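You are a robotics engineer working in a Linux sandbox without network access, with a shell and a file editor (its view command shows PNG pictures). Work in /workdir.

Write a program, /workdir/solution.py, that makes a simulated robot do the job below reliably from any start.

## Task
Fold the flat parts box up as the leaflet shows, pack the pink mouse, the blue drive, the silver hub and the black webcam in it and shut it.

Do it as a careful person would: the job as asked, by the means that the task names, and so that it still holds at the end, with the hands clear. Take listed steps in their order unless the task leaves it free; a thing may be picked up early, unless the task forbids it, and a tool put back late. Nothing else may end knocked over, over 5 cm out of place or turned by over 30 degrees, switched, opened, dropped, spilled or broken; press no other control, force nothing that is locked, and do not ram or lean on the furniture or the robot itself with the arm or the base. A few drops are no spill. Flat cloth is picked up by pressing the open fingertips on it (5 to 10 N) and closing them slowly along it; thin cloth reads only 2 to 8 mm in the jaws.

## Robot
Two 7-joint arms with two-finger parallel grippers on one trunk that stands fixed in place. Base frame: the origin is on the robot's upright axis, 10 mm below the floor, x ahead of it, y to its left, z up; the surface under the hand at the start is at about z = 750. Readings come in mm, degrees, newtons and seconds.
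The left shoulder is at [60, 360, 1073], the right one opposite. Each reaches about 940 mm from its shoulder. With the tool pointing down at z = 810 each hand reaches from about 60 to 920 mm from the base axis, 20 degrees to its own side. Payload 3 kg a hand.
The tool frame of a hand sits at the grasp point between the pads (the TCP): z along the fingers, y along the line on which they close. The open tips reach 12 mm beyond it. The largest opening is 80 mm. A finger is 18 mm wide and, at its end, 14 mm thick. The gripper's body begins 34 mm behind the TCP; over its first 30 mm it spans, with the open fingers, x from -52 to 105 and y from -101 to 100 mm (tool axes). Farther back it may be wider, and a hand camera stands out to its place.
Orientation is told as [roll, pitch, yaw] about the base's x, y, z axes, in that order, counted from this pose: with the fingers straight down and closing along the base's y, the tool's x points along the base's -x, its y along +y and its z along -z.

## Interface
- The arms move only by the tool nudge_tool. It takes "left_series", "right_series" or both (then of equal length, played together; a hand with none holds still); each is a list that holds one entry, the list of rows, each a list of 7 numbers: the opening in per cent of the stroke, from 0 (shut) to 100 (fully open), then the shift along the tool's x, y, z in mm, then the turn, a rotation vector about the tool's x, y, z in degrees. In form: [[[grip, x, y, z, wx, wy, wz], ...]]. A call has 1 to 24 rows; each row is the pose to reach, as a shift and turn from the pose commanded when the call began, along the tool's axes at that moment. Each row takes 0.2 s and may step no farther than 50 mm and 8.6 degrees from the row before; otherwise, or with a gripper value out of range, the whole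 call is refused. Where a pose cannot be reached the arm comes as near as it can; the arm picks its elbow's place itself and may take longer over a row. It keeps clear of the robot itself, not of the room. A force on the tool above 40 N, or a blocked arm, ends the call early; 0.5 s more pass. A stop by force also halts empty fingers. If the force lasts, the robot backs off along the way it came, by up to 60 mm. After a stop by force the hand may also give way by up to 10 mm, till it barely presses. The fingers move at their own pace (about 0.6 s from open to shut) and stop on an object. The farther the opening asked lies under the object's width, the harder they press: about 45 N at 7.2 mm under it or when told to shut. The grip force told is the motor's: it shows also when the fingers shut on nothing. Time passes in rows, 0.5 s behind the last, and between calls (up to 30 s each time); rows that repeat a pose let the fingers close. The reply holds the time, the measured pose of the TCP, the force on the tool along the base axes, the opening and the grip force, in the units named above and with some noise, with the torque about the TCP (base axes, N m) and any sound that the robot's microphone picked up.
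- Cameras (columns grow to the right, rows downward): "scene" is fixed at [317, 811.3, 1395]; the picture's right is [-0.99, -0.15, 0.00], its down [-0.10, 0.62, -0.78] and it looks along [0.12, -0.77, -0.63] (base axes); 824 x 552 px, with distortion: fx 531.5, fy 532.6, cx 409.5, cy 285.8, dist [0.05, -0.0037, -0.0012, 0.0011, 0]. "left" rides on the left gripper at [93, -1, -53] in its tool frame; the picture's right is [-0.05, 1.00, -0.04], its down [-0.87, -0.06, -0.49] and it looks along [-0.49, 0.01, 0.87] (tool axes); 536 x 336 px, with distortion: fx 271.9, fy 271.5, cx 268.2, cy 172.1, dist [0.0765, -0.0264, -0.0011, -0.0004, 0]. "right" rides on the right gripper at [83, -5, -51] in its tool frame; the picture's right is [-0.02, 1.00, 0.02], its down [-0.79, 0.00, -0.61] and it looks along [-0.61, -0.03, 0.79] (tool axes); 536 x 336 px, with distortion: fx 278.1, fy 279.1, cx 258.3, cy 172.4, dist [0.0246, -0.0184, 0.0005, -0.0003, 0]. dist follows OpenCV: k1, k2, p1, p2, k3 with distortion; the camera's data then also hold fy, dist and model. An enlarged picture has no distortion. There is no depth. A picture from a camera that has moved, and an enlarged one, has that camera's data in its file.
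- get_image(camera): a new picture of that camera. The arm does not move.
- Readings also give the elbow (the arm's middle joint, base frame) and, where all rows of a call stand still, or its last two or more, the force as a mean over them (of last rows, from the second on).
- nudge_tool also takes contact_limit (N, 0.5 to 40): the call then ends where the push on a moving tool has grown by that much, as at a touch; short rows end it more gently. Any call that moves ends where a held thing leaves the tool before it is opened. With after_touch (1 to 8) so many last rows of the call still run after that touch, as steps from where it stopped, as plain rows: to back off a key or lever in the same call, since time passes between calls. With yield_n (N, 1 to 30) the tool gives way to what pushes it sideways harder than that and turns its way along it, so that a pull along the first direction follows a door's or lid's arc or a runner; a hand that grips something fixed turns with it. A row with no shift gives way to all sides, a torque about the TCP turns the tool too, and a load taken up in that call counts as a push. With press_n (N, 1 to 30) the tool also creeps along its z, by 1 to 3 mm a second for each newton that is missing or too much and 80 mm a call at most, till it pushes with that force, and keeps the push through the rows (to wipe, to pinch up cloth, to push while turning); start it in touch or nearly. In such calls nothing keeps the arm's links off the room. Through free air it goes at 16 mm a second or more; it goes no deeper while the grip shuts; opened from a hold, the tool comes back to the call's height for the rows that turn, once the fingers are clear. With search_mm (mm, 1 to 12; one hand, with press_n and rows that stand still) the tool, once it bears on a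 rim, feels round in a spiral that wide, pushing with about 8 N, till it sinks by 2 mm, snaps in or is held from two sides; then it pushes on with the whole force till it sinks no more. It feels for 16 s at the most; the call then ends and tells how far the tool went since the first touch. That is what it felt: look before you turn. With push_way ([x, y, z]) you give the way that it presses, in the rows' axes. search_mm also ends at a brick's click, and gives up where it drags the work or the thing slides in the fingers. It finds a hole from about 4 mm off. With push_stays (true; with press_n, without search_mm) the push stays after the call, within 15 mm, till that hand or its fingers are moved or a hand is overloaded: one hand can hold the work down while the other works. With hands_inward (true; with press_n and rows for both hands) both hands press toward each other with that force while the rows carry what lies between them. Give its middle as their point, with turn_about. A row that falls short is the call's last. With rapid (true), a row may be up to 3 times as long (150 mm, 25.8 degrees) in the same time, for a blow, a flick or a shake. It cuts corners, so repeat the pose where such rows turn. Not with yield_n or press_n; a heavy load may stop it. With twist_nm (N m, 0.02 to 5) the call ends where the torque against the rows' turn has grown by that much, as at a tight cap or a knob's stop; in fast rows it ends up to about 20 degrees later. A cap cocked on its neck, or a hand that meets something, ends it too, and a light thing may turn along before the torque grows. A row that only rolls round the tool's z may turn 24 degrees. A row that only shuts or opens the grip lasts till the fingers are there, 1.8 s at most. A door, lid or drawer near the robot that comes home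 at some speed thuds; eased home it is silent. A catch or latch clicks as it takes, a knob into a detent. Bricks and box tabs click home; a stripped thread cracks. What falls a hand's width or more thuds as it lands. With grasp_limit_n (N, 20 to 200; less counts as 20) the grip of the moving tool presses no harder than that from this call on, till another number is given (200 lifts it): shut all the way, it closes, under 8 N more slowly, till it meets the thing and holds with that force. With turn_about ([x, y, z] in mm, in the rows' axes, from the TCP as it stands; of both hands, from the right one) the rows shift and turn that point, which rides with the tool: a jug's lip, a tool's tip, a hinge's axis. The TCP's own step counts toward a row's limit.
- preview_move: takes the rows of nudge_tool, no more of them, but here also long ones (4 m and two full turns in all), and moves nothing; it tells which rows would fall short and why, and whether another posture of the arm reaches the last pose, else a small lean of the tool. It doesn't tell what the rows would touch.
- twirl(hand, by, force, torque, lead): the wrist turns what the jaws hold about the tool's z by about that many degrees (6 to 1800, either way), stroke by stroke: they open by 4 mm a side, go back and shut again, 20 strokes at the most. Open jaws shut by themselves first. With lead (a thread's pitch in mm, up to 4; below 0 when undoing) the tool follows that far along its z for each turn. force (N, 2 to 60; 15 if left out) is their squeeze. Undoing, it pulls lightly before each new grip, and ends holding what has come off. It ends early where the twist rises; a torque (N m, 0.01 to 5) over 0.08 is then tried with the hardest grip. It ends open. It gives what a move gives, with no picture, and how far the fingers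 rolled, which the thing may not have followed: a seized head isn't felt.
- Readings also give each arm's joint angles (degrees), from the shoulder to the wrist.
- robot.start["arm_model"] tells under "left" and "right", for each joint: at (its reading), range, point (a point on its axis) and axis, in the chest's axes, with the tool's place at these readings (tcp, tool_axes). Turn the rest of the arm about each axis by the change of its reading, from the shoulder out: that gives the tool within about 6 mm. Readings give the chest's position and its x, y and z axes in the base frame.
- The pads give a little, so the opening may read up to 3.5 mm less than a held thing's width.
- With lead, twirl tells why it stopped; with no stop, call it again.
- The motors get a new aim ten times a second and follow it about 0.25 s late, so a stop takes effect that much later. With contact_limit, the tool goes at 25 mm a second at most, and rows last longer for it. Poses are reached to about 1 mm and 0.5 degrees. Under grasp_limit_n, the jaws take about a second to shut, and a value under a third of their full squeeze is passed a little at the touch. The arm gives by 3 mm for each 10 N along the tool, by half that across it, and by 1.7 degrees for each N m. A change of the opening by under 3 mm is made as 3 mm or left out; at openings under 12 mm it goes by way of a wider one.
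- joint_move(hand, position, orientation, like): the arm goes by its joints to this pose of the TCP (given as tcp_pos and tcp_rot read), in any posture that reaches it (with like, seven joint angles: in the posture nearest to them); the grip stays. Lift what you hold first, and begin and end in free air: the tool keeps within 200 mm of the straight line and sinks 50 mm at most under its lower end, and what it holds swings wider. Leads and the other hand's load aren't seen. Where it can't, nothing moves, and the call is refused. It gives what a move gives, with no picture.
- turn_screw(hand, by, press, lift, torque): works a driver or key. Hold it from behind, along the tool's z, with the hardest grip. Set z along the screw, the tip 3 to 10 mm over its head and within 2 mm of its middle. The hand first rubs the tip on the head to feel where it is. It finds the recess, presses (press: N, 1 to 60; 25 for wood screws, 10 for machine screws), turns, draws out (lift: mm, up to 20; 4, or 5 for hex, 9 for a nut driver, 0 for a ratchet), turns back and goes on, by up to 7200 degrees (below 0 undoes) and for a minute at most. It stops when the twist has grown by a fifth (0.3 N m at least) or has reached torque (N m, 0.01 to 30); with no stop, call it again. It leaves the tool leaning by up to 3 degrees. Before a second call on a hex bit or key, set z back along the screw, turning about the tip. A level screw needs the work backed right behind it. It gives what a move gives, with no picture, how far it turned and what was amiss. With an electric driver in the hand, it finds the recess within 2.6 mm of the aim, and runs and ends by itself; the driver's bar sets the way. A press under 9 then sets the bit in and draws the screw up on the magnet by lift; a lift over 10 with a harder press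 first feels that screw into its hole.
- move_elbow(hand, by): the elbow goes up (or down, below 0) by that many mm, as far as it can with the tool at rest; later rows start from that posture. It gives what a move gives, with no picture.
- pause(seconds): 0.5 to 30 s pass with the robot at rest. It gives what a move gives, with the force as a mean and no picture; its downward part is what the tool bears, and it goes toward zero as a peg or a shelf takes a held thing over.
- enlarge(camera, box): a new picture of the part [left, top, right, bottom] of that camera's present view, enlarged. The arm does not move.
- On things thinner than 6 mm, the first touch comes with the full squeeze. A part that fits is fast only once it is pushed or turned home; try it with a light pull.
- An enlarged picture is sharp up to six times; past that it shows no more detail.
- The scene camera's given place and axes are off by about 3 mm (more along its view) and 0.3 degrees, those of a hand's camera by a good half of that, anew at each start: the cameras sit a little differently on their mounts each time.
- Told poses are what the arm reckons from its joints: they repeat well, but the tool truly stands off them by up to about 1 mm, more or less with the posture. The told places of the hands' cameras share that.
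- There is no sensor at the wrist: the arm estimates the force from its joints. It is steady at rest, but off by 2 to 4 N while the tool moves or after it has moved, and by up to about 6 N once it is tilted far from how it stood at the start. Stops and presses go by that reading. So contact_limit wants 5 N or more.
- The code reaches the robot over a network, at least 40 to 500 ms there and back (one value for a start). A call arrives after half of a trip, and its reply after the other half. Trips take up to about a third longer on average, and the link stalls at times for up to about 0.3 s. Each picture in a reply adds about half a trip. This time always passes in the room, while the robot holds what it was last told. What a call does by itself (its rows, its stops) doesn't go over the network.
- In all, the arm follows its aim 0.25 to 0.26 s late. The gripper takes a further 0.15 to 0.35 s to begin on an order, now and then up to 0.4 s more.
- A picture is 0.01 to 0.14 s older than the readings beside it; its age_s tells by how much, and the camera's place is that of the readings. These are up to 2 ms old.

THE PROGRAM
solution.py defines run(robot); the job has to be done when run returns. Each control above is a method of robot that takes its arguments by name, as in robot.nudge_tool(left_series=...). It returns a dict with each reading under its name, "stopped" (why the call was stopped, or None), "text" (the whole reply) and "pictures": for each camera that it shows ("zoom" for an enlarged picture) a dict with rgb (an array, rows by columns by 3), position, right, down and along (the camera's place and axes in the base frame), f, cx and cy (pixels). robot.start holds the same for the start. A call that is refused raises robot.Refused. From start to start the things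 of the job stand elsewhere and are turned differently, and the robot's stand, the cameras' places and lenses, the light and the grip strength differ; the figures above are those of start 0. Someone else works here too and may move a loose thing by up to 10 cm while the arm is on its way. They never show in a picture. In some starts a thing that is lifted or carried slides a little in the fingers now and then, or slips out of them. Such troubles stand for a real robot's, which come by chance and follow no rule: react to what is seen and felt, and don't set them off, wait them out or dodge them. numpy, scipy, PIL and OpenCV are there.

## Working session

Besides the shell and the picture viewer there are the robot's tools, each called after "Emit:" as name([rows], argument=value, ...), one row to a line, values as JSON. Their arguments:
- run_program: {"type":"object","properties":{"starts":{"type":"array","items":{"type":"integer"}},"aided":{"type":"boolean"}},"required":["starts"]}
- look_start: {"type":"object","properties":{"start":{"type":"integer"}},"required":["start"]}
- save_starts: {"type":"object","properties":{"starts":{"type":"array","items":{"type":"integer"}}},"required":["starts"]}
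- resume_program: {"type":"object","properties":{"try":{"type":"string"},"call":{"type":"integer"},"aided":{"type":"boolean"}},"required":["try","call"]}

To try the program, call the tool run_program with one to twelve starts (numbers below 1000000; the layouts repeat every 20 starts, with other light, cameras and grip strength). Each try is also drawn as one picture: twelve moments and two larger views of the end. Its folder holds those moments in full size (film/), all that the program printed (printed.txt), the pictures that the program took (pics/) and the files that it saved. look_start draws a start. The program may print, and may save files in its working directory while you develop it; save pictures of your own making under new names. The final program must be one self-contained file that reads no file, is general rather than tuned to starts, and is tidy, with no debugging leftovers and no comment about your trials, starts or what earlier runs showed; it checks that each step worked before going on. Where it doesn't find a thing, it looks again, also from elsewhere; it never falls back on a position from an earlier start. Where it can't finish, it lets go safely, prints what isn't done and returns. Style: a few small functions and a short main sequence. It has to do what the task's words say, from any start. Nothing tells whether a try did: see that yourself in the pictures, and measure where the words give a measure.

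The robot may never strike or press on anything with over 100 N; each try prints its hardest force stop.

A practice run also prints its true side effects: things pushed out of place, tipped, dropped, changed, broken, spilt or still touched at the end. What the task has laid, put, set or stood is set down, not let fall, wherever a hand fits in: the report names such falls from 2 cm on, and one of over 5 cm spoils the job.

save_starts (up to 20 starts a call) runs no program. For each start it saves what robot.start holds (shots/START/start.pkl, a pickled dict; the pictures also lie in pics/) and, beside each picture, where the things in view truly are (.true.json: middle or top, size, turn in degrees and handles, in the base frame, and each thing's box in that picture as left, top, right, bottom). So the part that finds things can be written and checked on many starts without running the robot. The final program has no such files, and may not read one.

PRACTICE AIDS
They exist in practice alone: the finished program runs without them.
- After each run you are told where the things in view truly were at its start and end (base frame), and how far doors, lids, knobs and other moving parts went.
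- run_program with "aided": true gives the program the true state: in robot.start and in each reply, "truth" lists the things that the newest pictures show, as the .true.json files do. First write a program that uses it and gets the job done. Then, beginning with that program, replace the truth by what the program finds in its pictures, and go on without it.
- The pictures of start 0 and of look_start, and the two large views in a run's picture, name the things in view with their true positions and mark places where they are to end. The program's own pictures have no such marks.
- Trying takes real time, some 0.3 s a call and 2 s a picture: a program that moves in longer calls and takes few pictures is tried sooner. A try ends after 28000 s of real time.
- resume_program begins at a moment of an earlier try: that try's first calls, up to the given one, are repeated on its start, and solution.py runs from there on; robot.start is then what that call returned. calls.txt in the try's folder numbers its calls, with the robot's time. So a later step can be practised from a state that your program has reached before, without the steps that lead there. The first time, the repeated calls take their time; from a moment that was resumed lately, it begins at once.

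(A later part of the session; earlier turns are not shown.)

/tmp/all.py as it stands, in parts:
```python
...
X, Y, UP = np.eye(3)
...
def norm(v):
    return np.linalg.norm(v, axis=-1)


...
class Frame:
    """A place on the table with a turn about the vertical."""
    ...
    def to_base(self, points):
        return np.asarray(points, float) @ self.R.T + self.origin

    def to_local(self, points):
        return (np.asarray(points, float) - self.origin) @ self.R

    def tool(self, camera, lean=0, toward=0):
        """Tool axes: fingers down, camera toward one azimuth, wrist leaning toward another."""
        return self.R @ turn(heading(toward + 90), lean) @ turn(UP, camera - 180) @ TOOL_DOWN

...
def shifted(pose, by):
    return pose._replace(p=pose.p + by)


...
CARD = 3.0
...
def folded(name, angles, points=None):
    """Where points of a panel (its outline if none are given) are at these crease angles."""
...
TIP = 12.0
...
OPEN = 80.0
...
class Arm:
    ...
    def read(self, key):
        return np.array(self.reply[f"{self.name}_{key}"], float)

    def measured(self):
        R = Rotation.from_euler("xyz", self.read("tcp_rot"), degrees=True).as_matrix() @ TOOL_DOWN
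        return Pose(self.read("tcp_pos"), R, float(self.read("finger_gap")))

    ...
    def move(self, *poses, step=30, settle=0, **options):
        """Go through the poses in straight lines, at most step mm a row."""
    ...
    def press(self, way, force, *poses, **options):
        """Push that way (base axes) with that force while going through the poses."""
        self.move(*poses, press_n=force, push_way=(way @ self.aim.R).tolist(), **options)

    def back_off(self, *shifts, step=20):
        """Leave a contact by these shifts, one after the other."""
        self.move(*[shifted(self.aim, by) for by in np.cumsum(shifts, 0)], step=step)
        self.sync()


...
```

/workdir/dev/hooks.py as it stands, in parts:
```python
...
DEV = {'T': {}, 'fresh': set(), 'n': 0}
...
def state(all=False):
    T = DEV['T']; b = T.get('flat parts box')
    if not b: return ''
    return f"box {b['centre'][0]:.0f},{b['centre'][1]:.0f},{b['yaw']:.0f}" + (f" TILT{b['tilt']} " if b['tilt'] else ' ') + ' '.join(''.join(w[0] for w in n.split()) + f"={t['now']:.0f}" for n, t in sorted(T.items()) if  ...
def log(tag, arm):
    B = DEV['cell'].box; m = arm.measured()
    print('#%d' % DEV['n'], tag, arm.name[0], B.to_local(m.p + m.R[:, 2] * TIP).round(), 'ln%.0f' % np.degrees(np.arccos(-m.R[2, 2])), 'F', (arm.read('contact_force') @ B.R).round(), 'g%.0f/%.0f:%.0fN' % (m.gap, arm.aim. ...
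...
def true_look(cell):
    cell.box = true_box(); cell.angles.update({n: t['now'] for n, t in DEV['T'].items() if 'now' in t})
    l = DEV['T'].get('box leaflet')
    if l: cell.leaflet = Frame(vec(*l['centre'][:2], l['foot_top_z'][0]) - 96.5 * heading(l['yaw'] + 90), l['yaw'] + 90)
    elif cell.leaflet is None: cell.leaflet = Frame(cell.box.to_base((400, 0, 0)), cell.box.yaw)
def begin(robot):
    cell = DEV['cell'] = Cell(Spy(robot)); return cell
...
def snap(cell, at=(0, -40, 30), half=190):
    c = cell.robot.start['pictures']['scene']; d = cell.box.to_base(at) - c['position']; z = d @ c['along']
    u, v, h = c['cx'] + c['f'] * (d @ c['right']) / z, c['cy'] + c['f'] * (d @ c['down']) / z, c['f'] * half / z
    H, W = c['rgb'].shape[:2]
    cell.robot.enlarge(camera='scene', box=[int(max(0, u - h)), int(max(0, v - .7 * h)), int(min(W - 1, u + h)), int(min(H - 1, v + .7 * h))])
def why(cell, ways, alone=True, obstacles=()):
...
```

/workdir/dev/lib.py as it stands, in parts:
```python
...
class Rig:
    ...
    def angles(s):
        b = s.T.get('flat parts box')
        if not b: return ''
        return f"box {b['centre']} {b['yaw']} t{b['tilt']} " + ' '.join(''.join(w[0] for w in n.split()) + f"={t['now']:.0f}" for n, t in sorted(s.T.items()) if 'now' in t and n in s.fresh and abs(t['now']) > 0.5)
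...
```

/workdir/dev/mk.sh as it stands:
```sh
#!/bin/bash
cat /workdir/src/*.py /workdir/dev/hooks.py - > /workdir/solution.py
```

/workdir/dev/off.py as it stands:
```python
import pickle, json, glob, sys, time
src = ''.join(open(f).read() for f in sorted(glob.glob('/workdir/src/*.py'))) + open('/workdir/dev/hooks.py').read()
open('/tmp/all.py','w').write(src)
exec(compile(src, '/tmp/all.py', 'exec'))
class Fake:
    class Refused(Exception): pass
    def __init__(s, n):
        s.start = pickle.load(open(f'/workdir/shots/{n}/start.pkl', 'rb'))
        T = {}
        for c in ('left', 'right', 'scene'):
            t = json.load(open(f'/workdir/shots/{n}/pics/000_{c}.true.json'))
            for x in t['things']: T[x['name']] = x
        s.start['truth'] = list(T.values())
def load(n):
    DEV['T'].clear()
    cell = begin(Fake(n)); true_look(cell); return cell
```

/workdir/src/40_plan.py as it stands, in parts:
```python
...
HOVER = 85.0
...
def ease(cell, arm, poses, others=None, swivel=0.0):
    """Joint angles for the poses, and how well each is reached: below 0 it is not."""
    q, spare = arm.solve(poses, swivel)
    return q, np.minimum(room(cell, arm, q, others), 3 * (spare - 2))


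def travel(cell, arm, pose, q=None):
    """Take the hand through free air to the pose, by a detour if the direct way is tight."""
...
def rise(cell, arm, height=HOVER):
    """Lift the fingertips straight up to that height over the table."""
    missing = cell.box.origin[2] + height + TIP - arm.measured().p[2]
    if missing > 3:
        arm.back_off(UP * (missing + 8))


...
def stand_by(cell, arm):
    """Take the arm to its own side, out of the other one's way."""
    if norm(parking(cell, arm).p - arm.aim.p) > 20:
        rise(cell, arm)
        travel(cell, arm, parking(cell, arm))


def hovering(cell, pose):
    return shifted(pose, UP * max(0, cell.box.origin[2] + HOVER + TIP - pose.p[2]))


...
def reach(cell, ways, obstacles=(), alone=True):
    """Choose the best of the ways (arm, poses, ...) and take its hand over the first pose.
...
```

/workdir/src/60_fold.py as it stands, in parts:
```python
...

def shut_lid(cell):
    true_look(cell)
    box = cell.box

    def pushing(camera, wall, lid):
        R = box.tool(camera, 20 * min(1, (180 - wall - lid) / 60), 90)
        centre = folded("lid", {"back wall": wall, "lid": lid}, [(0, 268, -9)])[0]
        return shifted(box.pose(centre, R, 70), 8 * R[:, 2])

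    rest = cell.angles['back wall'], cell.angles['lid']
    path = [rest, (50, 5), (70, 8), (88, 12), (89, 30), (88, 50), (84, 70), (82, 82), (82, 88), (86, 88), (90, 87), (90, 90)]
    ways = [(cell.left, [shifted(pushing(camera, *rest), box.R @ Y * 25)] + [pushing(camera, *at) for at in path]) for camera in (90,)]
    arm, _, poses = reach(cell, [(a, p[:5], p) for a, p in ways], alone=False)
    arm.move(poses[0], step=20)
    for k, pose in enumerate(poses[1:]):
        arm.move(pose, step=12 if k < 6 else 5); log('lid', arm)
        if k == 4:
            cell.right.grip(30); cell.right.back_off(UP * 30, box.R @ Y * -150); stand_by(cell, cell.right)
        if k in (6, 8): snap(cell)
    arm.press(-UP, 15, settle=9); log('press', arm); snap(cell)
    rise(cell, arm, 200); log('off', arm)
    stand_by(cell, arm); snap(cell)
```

View /workdir/pics/m.png

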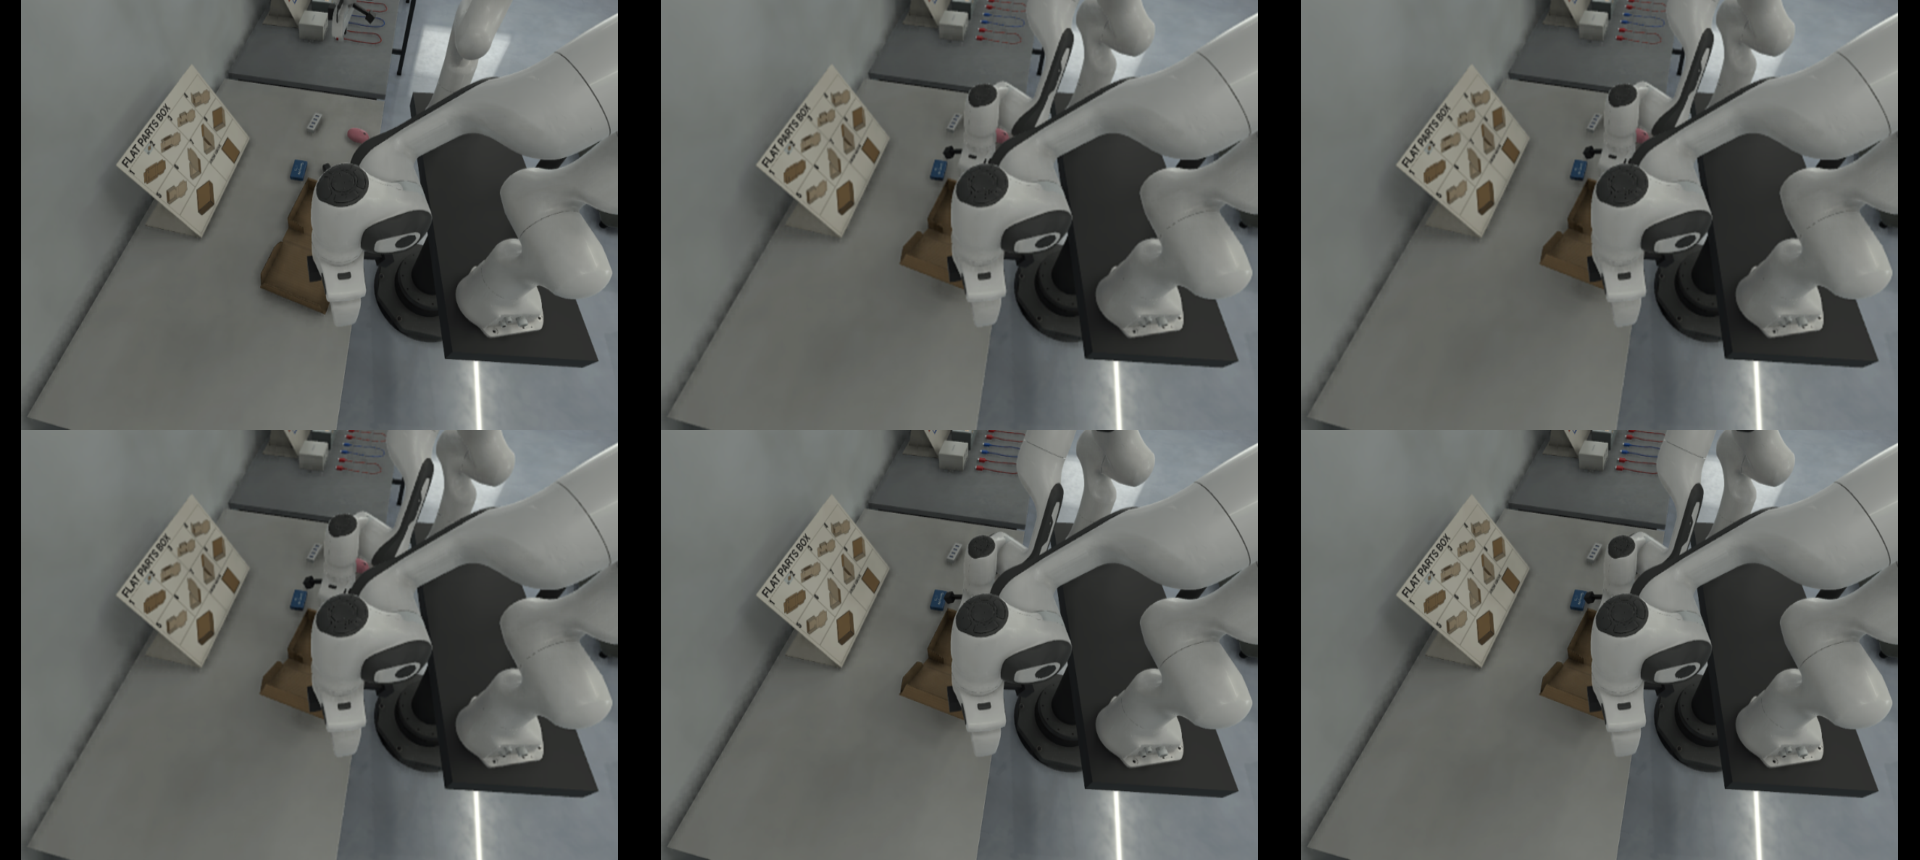

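```bash
cd /workdir
cat > /tmp/t.py <<'E'
exec(open('/workdir/dev/off.py').read())
for n in range(20):
    cell=load(n); T=DEV['T']
    if n==0: print(T['pink mouse'], T['black webcam'])
    print(n, ' | '.join('%s %s'%(np.round(T[k]['size']).astype(int), np.round(cell.box.to_local(T[k]['centre'])).astype(int)) if k in T else '-' for k in ('pink mouse','blue drive','silver hub','black webcam')))
E
python3 /tmp/t.py
```

```text
{'name': 'pink mouse', 'centre': [537.0, -290.0, 766.0], 'size': [57.0, 97.0, 32.0], 'yaw': 94.0, 'tilt': 0, 'foot_top_z': [750.0, 782.0], 'box': [373, 187, 414, 206]} {'name': 'black webcam', 'centre': [539.0, -172.0, 763.0], 'size': [72.0, 30.0, 26.0], 'yaw': -101.0, 'tilt': 0, 'foot_top_z': [750.0, 776.0], 'box': [371, 210, 393, 235]}
0 [57 97 32] [ 177 -398   16] | [77 46 16] [  74 -413    8] | [83 28 17] [  67 -263    8] | [72 30 26] [ 161 -281   13]
1 [55 93 28] [ -25 -262   14] | [79 47 18] [-207 -179    9] | [86 29 19] [ -25 -384    9] | [70 30 25] [-213 -329   12]
2 [50 85 30] [-236 -186   15] | [71 43 16] [-150 -265    8] | [85 29 17] [-143 -353    8] | [71 30 26] [-317 -298   13]
3 [55 94 32] [-302 -328   17] | [79 48 18] [ -92 -290    9] | [88 30 19] [-170 -330   10] | [72 30 28] [-204 -166   14]
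4 [56 96 33] [ -62 -420   16] | [75 45 16] [ 171 -312    8] | [84 29 18] [ -86 -317    9] | [69 29 25] [  21 -219   12]
5 [50 86 32] [ -12 -482   16] | [77 46 16] [ 152 -269    8] | [92 31 17] [ 165 -504    9] | [69 29 25] [  46 -284   12]
6 [55 94 29] [ -93 -493   14] | [78 47 17] [  34 -335    8] | [93 32 18] [ -65 -272    9] | [70 30 27] [ 136 -349   13]
7 [50 85 30] [ -13 -290   15] | [73 44 16] [ 162 -413    8] | [87 30 18] [ 159 -242    9] | [67 28 27] [-103 -281   14]
8 [52 89 32] [ -79 -242   17] | [73 44 17] [-158 -392    9] | [84 29 17] [  98 -384    9] | [74 31 28] [-207 -211   14]
9 [58 99 32] [ -68 -314   16] | [75 45 16] [ -35 -488    8] | [82 28 18] [-198 -317    9] | [72 30 28] [-170 -194   14]
10 [58 99 31] [-259 -407   15] | [80 48 16] [-104 -447    8] | [82 28 18] [-107 -246    9] | [77 33 28] [  27 -263   14]
11 [56 94 30] [-100 -305   15] | [77 46 17] [ 105 -406    8] | [86 29 19] [-166 -350    9] | [72 30 24] [-109 -210   12]
12 [50 85 33] [  43 -322   17] | [78 47 17] [  56 -229    9] | [90 31 18] [ 214 -278    9] | [74 31 27] [ 193 -119   14]
13 [56 95 30] [  23 -424   15] | [71 42 17] [  66 -281    9] | [86 29 18] [ -63 -240    9] | [69 29 26] [ -62 -347   13]
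14 [54 91 31] [ -17 -452   16] | [78 47 17] [  53 -335    9] | [84 29 17] [ -73 -335    9] | [70 29 26] [ 237 -286   13]
15 [55 93 28] [-246 -266   14] | [80 48 17] [-146 -300    9] | [84 29 19] [-170 -187   10] | [77 33 26] [-353 -150   13]
16 [54 92 30] [-189 -388   15] | [76 46 16] [-181 -186    9] | [89 30 19] [ -95 -313   10] | [70 30 26] [-273 -260   13]
17 [52 88 31] [ 182 -142   15] | [78 47 17] [ -60 -233    8] | [88 30 17] [ 212 -326    8] | [67 29 26] [  22 -346   13]
18 [54 92 31] [-142 -225   16] | [77 46 16] [  38 -253    8] | [90 31 19] [ -45 -425    9] | [70 30 25] [ 124 -264   13]
19 [54 92 31] [  32 -340   16] | [70 42 17] [ -35 -233    8] | [92 31 17] [ -67 -319    8] | [76 32 27] [ 197 -260   13]
```

```bash
cd /workdir; cat > /tmp/pack.py <<'E'
import numpy as np, cv2, sys
from scipy.optimize import minimize
S=[(99,58),(80,48),(93,32),(77,33)]; RAD=[22,4,3,5]
def sd(p,h,r):
    q=np.abs(p)-(np.array(h)-r); return np.linalg.norm(np.maximum(q,0),axis=-1)+np.minimum(q.max(-1),0)-r
def outline(h,r,n=5):
    P=[]
    for sx,sy,a in ((1,1,0),(-1,1,90),(-1,-1,180),(1,-1,270)):
        for t in np.radians(a+np.linspace(0,90,4)): P.append((sx*(h[0]-r)+r*np.cos(t),sy*(h[1]-r)+r*np.sin(t)))
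    for t in np.linspace(-1,1,n+2)[1:-1]: P+= [(t*(h[0]-r),h[1]),(t*(h[0]-r),-h[1])]
    return np.array(P+[(0,0)])
O=[outline((l/2,w/2),r) for (l,w),r in zip(S,RAD)]
def R(t): return np.array([[np.cos(t),-np.sin(t)],[np.sin(t),np.cos(t)]])
def fingers(i,o,t): return np.array([(o+a,s*(S[i][1]/2+3+b)) for a in (-10,0,10) for s in (-1,1) for b in (0,t)])
def cons(v):
    v=v[:16].reshape(4,4); out=[]
    W=[O[i]@R(v[i,2]/50).T+v[i,:2] for i in range(4)]
    for i in range(4):
        P=W[i]; out+=[94-P[:,0].max(),94+P[:,0].min(),76-P[:,1].max(),P[:,1].min()+66]
        F=fingers(i,v[i,3],(26,26,26,23)[i])@R(v[i,2]/50).T+v[i,:2]
        out+=[100-F[:,0].max(),100+F[:,0].min(),F[:,1].min()+73, np.maximum(77-F[:,1],48-np.abs(F[:,0])).min()]
        for j in range(i):
            loc=lambda P,k:(P-v[k,:2])@R(v[k,2]/50)
            F=fingers(i,v[i,3],16 if j==0 else 13)@R(v[i,2]/50).T+v[i,:2]
            h=lambda k:(S[k][0]/2,S[k][1]/2)
            out+=[sd(loc(P,j),h(j),RAD[j]).min(),sd(loc(W[j],i),h(i),RAD[i]).min(),sd(loc(F,j),h(j),RAD[j]).min()]
    return np.array(out)
rng=np.random.default_rng(int(sys.argv[1])); res=[]
import time; t0=time.time()
while time.time()-t0<150:
    v=np.append(np.column_stack([rng.uniform(-60,60,4),rng.uniform(-35,55,4),rng.uniform(0,157,4),np.zeros(4)]).ravel(),-20)
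    r=minimize(lambda v:-v[16],v,jac=lambda v:-np.eye(17)[16],constraints={'type':'ineq','fun':lambda v:cons(v)-v[16]},bounds=[(-90,90),(-60,70),(-300,300),(-10,10)]*4+[(-50,50)],method='SLSQP',options={'maxiter':40,'ftol':.02})
    res.append((cons(r.x).min(),r.x))
res.sort(key=lambda a:-a[0]); print(len(res))
for c,v in res[:4]:
    v=v[:16].reshape(4,4).copy(); v[:,2]=np.degrees(v[:,2]/50)%180; print(round(c,1),v.round().astype(int).tolist())
E
export OMP_NUM_THREADS=1; (python3 /tmp/pack.py 1 & python3 /tmp/pack.py 2; wait)
```

```text
930
0.8 [[-49, -18, 128, -2], [27, -21, 133, -5], [-32, 52, 6, 1], [57, 36, 88, -10]]
-0.6 [[-46, -24, 147, 9], [51, 31, 135, -6], [23, -21, 138, -9], [-16, 38, 55, 5]]
-0.7 [[12, -22, 139, 0], [51, 32, 112, 10], [-46, 33, 13, -4], [-57, -27, 85, -10]]
-0.8 [[-45, -16, 0, 8], [38, -16, 64, 10], [-47, 45, 158, 9], [32, 60, 0, 7]]
957
-0.1 [[-15, -21, 43, 0], [40, 51, 0, 3], [-51, 34, 43, -9], [59, -13, 124, 1]]
-0.4 [[-11, -23, 35, 5], [-53, 31, 125, -10], [12, 57, 176, 7], [56, -29, 38, 10]]
-0.4 [[17, -24, 148, 9], [55, 31, 121, 10], [-46, 49, 165, 0], [-58, -24, 61, -1]]
-2.6 [[-48, -25, 145, 5], [0, 20, 171, -10], [57, -20, 87, 0], [49, 59, 6, -4]]
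```

```bash
cd /workdir; sed -i 's/RAD=\[22,4,3,5\]/RAD=[25,4,3,5]/; s/S\[i\]\[1\]\/2+3+b/S[i][1]\/2+b/; s/(26,26,26,23)/(25,25,25,22)/; s/<150/<100/' /tmp/pack.py; export OMP_NUM_THREADS=1; (python3 /tmp/pack.py 1 & python3 /tmp/pack.py 3; wait)
python3 - <<'E'
import cv2,numpy as np
ims=[cv2.resize(cv2.imread(f'/workdir/shots/{n}/pics/000_right.png'),(400,250)) for n in range(20)]
cv2.imwrite('/workdir/pics/m.png',np.vstack([np.hstack(ims[i:i+5]) for i in range(0,20,5)]))
E
```

```text
613
2.1 [[43, 35, 24, 0], [-48, 27, 8, -1], [-38, -29, 20, 1], [52, -31, 20, -2]]
1.3 [[-49, -19, 129, 2], [23, -20, 131, -10], [-30, 52, 9, 3], [61, 35, 75, -9]]
0.9 [[11, -21, 136, 0], [54, 30, 113, 10], [-44, 37, 13, -4], [-61, -26, 93, -10]]
0.3 [[53, -16, 120, 10], [-9, 51, 179, 0], [-12, -15, 135, 7], [-53, -37, 156, 10]]
612
4.0 [[-45, -18, 137, 5], [24, 19, 36, 0], [-39, 56, 0, -9], [50, -32, 18, 10]]
2.6 [[46, 30, 139, -4], [-43, 49, 0, -8], [-43, -7, 13, 4], [11, -32, 9, 10]]
1.3 [[-50, 28, 54, 1], [1, -25, 90, 2], [54, -8, 77, 10], [36, 58, 1, 4]]
-1.6 [[-47, -27, 151, 10], [57, 33, 115, 10], [13, 1, 94, -1], [-28, 39, 53, -10]]
```

View /workdir/pics/m.png

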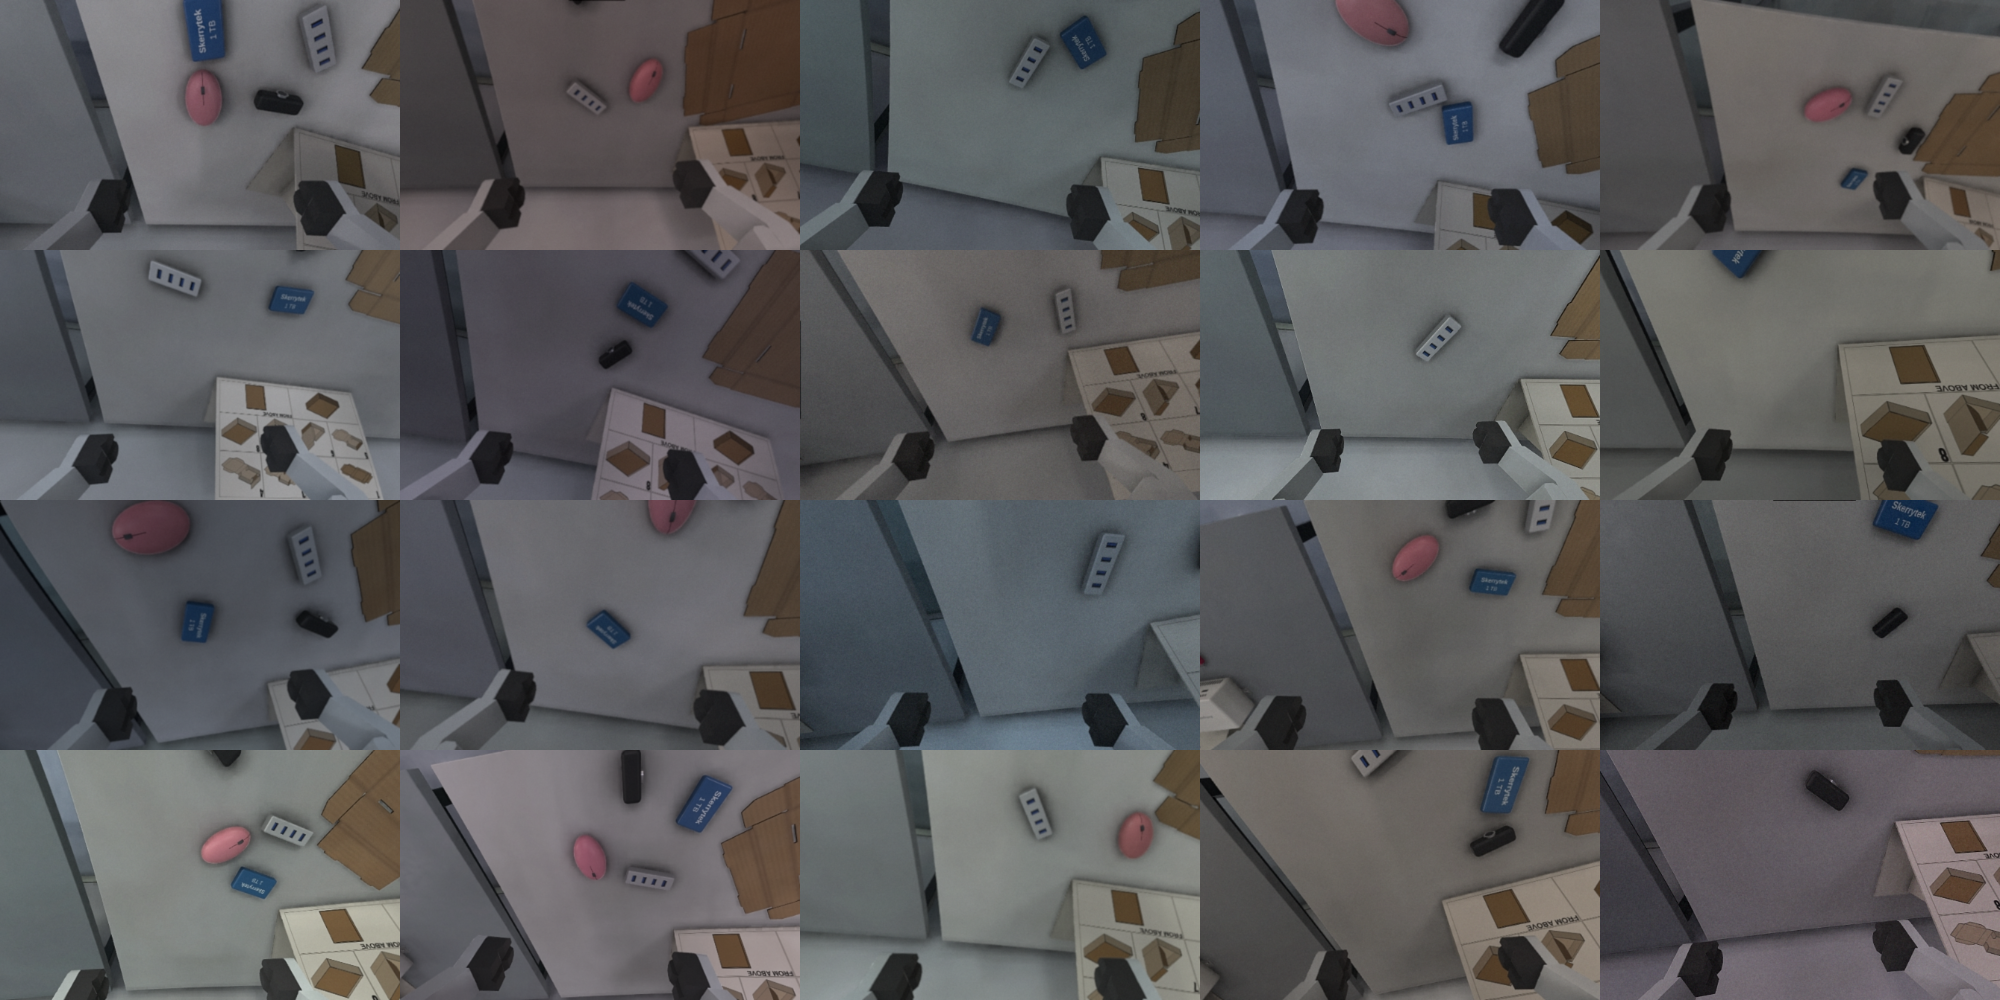

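```bash
cd /workdir; python3 - <<'E'
s=open('/tmp/pack.py').read()
s=s.replace("def sd(p,h,r):\n","A=np.radians(np.arange(0,360,10)); N=np.column_stack([np.cos(A),np.sin(A)]); SUP=np.hypot(49.5*N[:,0],29*N[:,1])\ndef sd(p,h,r):\n    if r==25: return (p@N.T-SUP).max(-1)\n")
s=s.replace("def R(t)","O[0]=np.vstack([N*(49.5,29),[(0,0)]])\ndef R(t)")
s=s.replace("    r=minimize(","    if res and rng.random()<.6:\n        res.sort(key=lambda a:-a[0]); w=res[int(rng.integers(min(len(res),8)))][1].copy(); k=int(rng.integers(4))*4; w[k:k+4]=v[k:k+4]; v=w+rng.normal(0,6,17)\n    if not res: v=np.array([-45,-18,137*.873,5,24,19,36*.873,0,-39,56,0,-9,50,-32,18*.873,10,0.])\n    r=minimize(")
s=s.replace("(-10,10)]*4","(0,0)]+[(-90,90),(-60,52),(-300,300),(-8,8)]*3")
s=s.replace("res[:4]","[r for k,r in enumerate(res) if k==0 or res[k-1][0]-r[0]>.15][:4]")
open('/tmp/pack.py','w').write(s)
E
export OMP_NUM_THREADS=1; (python3 /tmp/pack.py 1 & python3 /tmp/pack.py 3; wait) 2>&1 | grep -v Warn
```

```text
519
3.7 [[-46, -20, 130, 0], [29, 22, 34, -2], [-38, 52, 6, 8], [50, -31, 11, 8]]
3.0 [[-45, -17, 140, 0], [39, 31, 38, -8], [-43, 52, 179, 8], [59, -23, 60, -8]]
2.8 [[-46, -23, 45, 0], [36, 30, 39, -5], [-39, 52, 5, 8], [58, -24, 56, -8]]
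2.4 [[-45, -8, 155, 0], [38, 22, 24, -4], [-27, 52, 8, 4], [51, -34, 21, 8]]
547
4.2 [[-50, -20, 133, 0], [-23, 48, 180, -6], [56, 24, 117, 4], [21, -25, 134, -4]]
3.3 [[-51, -22, 134, 0], [-21, 47, 179, -8], [57, 25, 116, 6], [21, -21, 84, 5]]
2.8 [[-51, -22, 134, 0], [-36, 48, 2, -8], [49, 30, 133, -8], [30, -32, 180, 7]]
2.5 [[-51, -23, 134, 0], [-35, 49, 0, -5], [58, -15, 69, -7], [15, 7, 62, -8]]
```

```bash
cd /workdir; cat > src/70_pack.py <<'E'


# ---------------------------------------------------------------- packing

PLACES = {"pink mouse": (-50, -20, 133), "blue drive": (-21, 48, 0),
          "silver hub": (56, 24, 117), "black webcam": (21, -25, 134)}


def pack(cell, name):
    true_look(cell)
    box, t = cell.box, DEV['T'][name]
    at = Frame((*t['centre'][:2], box.origin[2]), t['yaw'])
    x, y, yaw = PLACES[name]
    to = Frame(box.to_base((x, y, CARD + 0.5)), box.yaw + yaw)
    width = t['size'][1]
    ways = []
    for arm, a, b in product(cell.arms, (0, 180), (0, 180)):
        grip, put = at.pose((0, 0, 4), at.tool(a), min(width + 24, OPEN)), to.pose((0, 0, 4), to.tool(b), 0)
        ways.append((arm, [grip, put]))
    def cost(way):
        q, spare = ease(cell, way[0], way[1]); return min(spare.min(), 20) - abs(q[0, 6] - q[1, 6]) / 20
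    arm, (grip, put) = max(ways, key=cost)
    reach(cell, [(arm, [grip])])
    arm.move(grip, step=20, settle=3); f0 = arm.read('contact_force')
    arm.grip(0, grasp_limit_n=25); log('grip', arm)
    arm.move(shifted(arm.aim, UP * 70), settle=4); log('lift', arm)
    travel(cell, arm, shifted(put, UP * 65))
    arm.move(shifted(put, UP * 4), put, step=12); log('put', arm)
    arm.grip(arm.measured().gap + 6); log('open', arm)
    rise(cell, arm); log('up', arm)
    print(name, box.to_local(DEV['T'][name]['centre']), DEV['T'][name]['yaw'] - box.yaw)
E
python3 - <<'E'
p='/workdir/src/60_fold.py'; s=open(p).read()
a=s.index('def shut_lid')
s=s[:a]+'''def shut_lid(cell):
    true_look(cell)
    box = cell.box
    stop = box.pose((0, -90, 30), box.tool(-90, 25, -90), OPEN)
    holder, poses = reach(cell, [(cell.right, [shifted(stop, box.R @ Y * -10), stop])])
    holder.move(*poses, step=15); log('stop', holder)

    def pushing(camera, wall, lid):
        R = box.tool(camera, 20, 90)
        centre = folded("lid", {"back wall": wall, "lid": lid}, [(0, 268, -9)])[0]
        return shifted(box.pose(centre, R, 70), 8 * R[:, 2])

    rest = cell.angles['back wall'], cell.angles.get('lid', 0)
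    path = [rest, (50, 5), (70, 8), (88, 12), (89, 30), (88, 50), (84, 70), (82, 82), (82, 88), (86, 88), (90, 87), (90, 90)]
    ways = [(cell.left, [shifted(pushing(camera, *rest), box.R @ Y * 25)] + [pushing(camera, *at) for at in path]) for camera in (90,)]
    why(cell, [(a, p[:8]) for a, p in ways], False)
    arm, _, poses = reach(cell, [(a, p[:5], p) for a, p in ways], alone=False)
    arm.move(poses[0], step=20)
    for k, pose in enumerate(poses[1:]):
        arm.move(pose, step=12 if k < 6 else 5); log('lid', arm)
        if k == 5:
            holder.back_off(box.R @ Y * -100); stand_by(cell, holder); log('free', arm)
        if k in (6, 8): snap(cell)
    arm.press(-UP, 15, settle=9); log('press', arm); snap(cell)
    rise(cell, arm, 200); log('off', arm)
    stand_by(cell, arm); snap(cell)
'''
open(p,'w').write(s)
p='/workdir/src/40_plan.py'; s=open(p).read()
s=s.replace('''    return shifted(pose, UP * max(0, cell.box.origin[2] + HOVER + TIP - pose.p[2]))''','''    return shifted(pose, UP * max(0, cell.box.origin[2] + DEV.get('hover', HOVER) + TIP - pose.p[2]))''')
open(p,'w').write(s)
E
dev/mk.sh <<'E'
def run(robot):
    cell = begin(robot)
    true_look(cell); box = cell.box; L, R = cell.arms
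    try:
        rise(cell, L, 180); stand_by(cell, L); cell.robot.get_image(camera='scene')
        for name in PLACES: pack(cell, name)
        DEV['hover'] = 170
        shut_lid(cell)
        print(state(True))
    except Trouble as e:
        print(e); snap(cell, (0, 100, 30), 260)
E
sed -n 380,388p runs/082_start5/calls.txt | cut -c1-100
```

```text
380 630.5 s nudge_tool
381 632.1 s nudge_tool
382 636.7 s nudge_tool
383 638.6 s nudge_tool
384 640.1 s nudge_tool
385 643.0 s joint_move
386 646.6 s joint_move
387 647.8 s nudge_tool
388 649.6 s nudge_tool
```

Emit:
resume_program(try="082_start5", call=384, aided=true)

```text
start 5: the program ran to its end; ended at 654 s after 11 calls; force stops 1, the hardest at 45 N; side effects: the hand isn't clear of sp mouse; picture: runs/084_start5/film.png
truly, at the start (base frame, mm): flat parts box middle [512.0, 245.0, 739.0], turned -13.0 degrees; pink mouse middle [396.0, -223.0, 754.0], turned 66.0 degrees; flat parts box inside top [512.0, 247.0, 741.0], turned -13.0 degrees; blue drive middle [602.0, -51.0, 746.0], turned 83.0 degrees; silver hub middle [564.0, -283.0, 747.0], turned -108.0 degrees; black webcam middle [495.0, -42.0, 750.0], turned -64.0 degrees; flat parts box front wall middle [489.0, 143.0, 739.0], turned to -0.0 degrees (shut 90.0, open 0.0); flat parts box wall top middle [484.0, 118.0, 739.0], turned to -0.0 degrees (shut 90.0, open 0.0); flat parts box left side middle [391.0, 272.0, 739.0], turned to -0.0 degrees (shut 90.0, open 0.0); flat parts box left front ear middle [368.0, 168.0, 739.0], turned to -0.0 degrees (shut 90.0, open 0.0); flat parts box inner wall middle [478.0, 93.0, 739.0], turned to 0.0 degrees (shut 90.0, open 0.0); flat parts box back wall middle [535.0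, 347.0, 739.0], turned to -0.0 degrees (shut 90.0, open 0.0); flat parts box right side middle [633.0, 218.0, 739.0], turned to 0.0 degrees (shut 90.0, open 0.0); flat parts box right front ear middle [610.0, 114.0, 739.0], turned to -0.0 degrees (shut 90.0, open 0.0); flat parts box left back ear middle [414.0, 373.0, 739.0], turned to 0.0 degrees (shut 90.0, open 0.0); flat parts box right back ear middle [656.0, 319.0, 739.0], turned to 0.0 degrees (shut 90.0, open 0.0)
truly, at the end (base frame, mm): flat parts box middle [493.0, 125.0, 739.0], turned -18.0 degrees; pink mouse middle [398.0, -224.0, 754.0], turned 65.0 degrees; flat parts box inside top [493.0, 126.0, 741.0], turned -18.0 degrees; blue drive middle [602.0, -51.0, 746.0], turned 83.0 degrees; silver hub middle [564.0, -283.0, 747.0], turned -108.0 degrees; black webcam middle [495.0, -42.0, 750.0], turned -64.0 degrees; flat parts box lid flap middle [570.0, 361.0, 848.0], turned to 90.2 degrees (shut 90.0, open 0.0); flat parts box lid middle [552.0, 305.0, 796.0], turned to -0.9 degrees (shut 90.0, open 0.0); flat parts box front wall middle [467.0, 47.0, 762.0], turned to 89.4 degrees (shut 90.0, open 0.0); flat parts box wall top middle [468.0, 50.0, 785.0], turned to 85.4 degrees (shut 90.0, open 0.0); flat parts box inner wall middle [470.0, 54.0, 763.0], turned to 93.7 degrees (shut 90.0, open 0.0); flat parts box right front ear middle [538.0, 28.0, 762.0], turned to 89.6 degrees (shut 90.0, open 0.0); flat parts box right lid wing middle [644.0, 269.0, 813.0], turned to 85.1 degrees (shut 90.0, open 0.0); flat parts box left back ear middle [446.0, 225.0, 762.0], turned to 84.4 degrees (shut 90.0, open 0.0); flat parts box back wall middle [524.0, 221.0, 750.0], turned to 28.5 degrees (shut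 90.0, open 0.0); flat parts box right side middle [590.0, 93.0, 762.0], turned to 89.6 degrees (shut 90.0, open 0.0)
truly, parts that move: flat parts box front wall turns from 90 (shut) to 0 (open) degrees: -0 at the start, -0 to 89.4 on the way, 89.4 at the end; flat parts box wall top turns from 90 (shut) to 0 (open) degrees: -0 at the start, -0 to 85.4 on the way, 85.4 at the end; flat parts box left side turns from 90 (shut) to 0 (open) degrees: -0 at the start, -0 to 90.1 on the way, 90.1 at the end; flat parts box left front ear turns from 90 (shut) to 0 (open) degrees: -0 at the start, -0 to -0 on the way, -0 at the end; flat parts box inner wall turns from 90 (shut) to 0 (open) degrees: 0 at the start, 0 to 93.7 on the way, 93.7 at the end; flat parts box back wall turns from 90 (shut) to 0 (open) degrees: -0 at the start, -0 to 83.5 on the way, 28.5 at the end; flat parts box right side turns from 90 (shut) to 0 (open) degrees: 0 at the start, 0 to 89.8 on the way, 89.6 at the end; flat parts box right front ear turns from 90 (shut) to 0 (open) degrees: -0 at the start, -0 to 89.6 on the way, 89.6 at the end
reach [20.] 0.0
   #10 stopped in row 7 (right hand): 45 N 
the right arm: stopped in row 7 (right hand): the force on the tool passed its limit at 45 N (the readings are from after the stop); the commanded pose is now the measured one
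```

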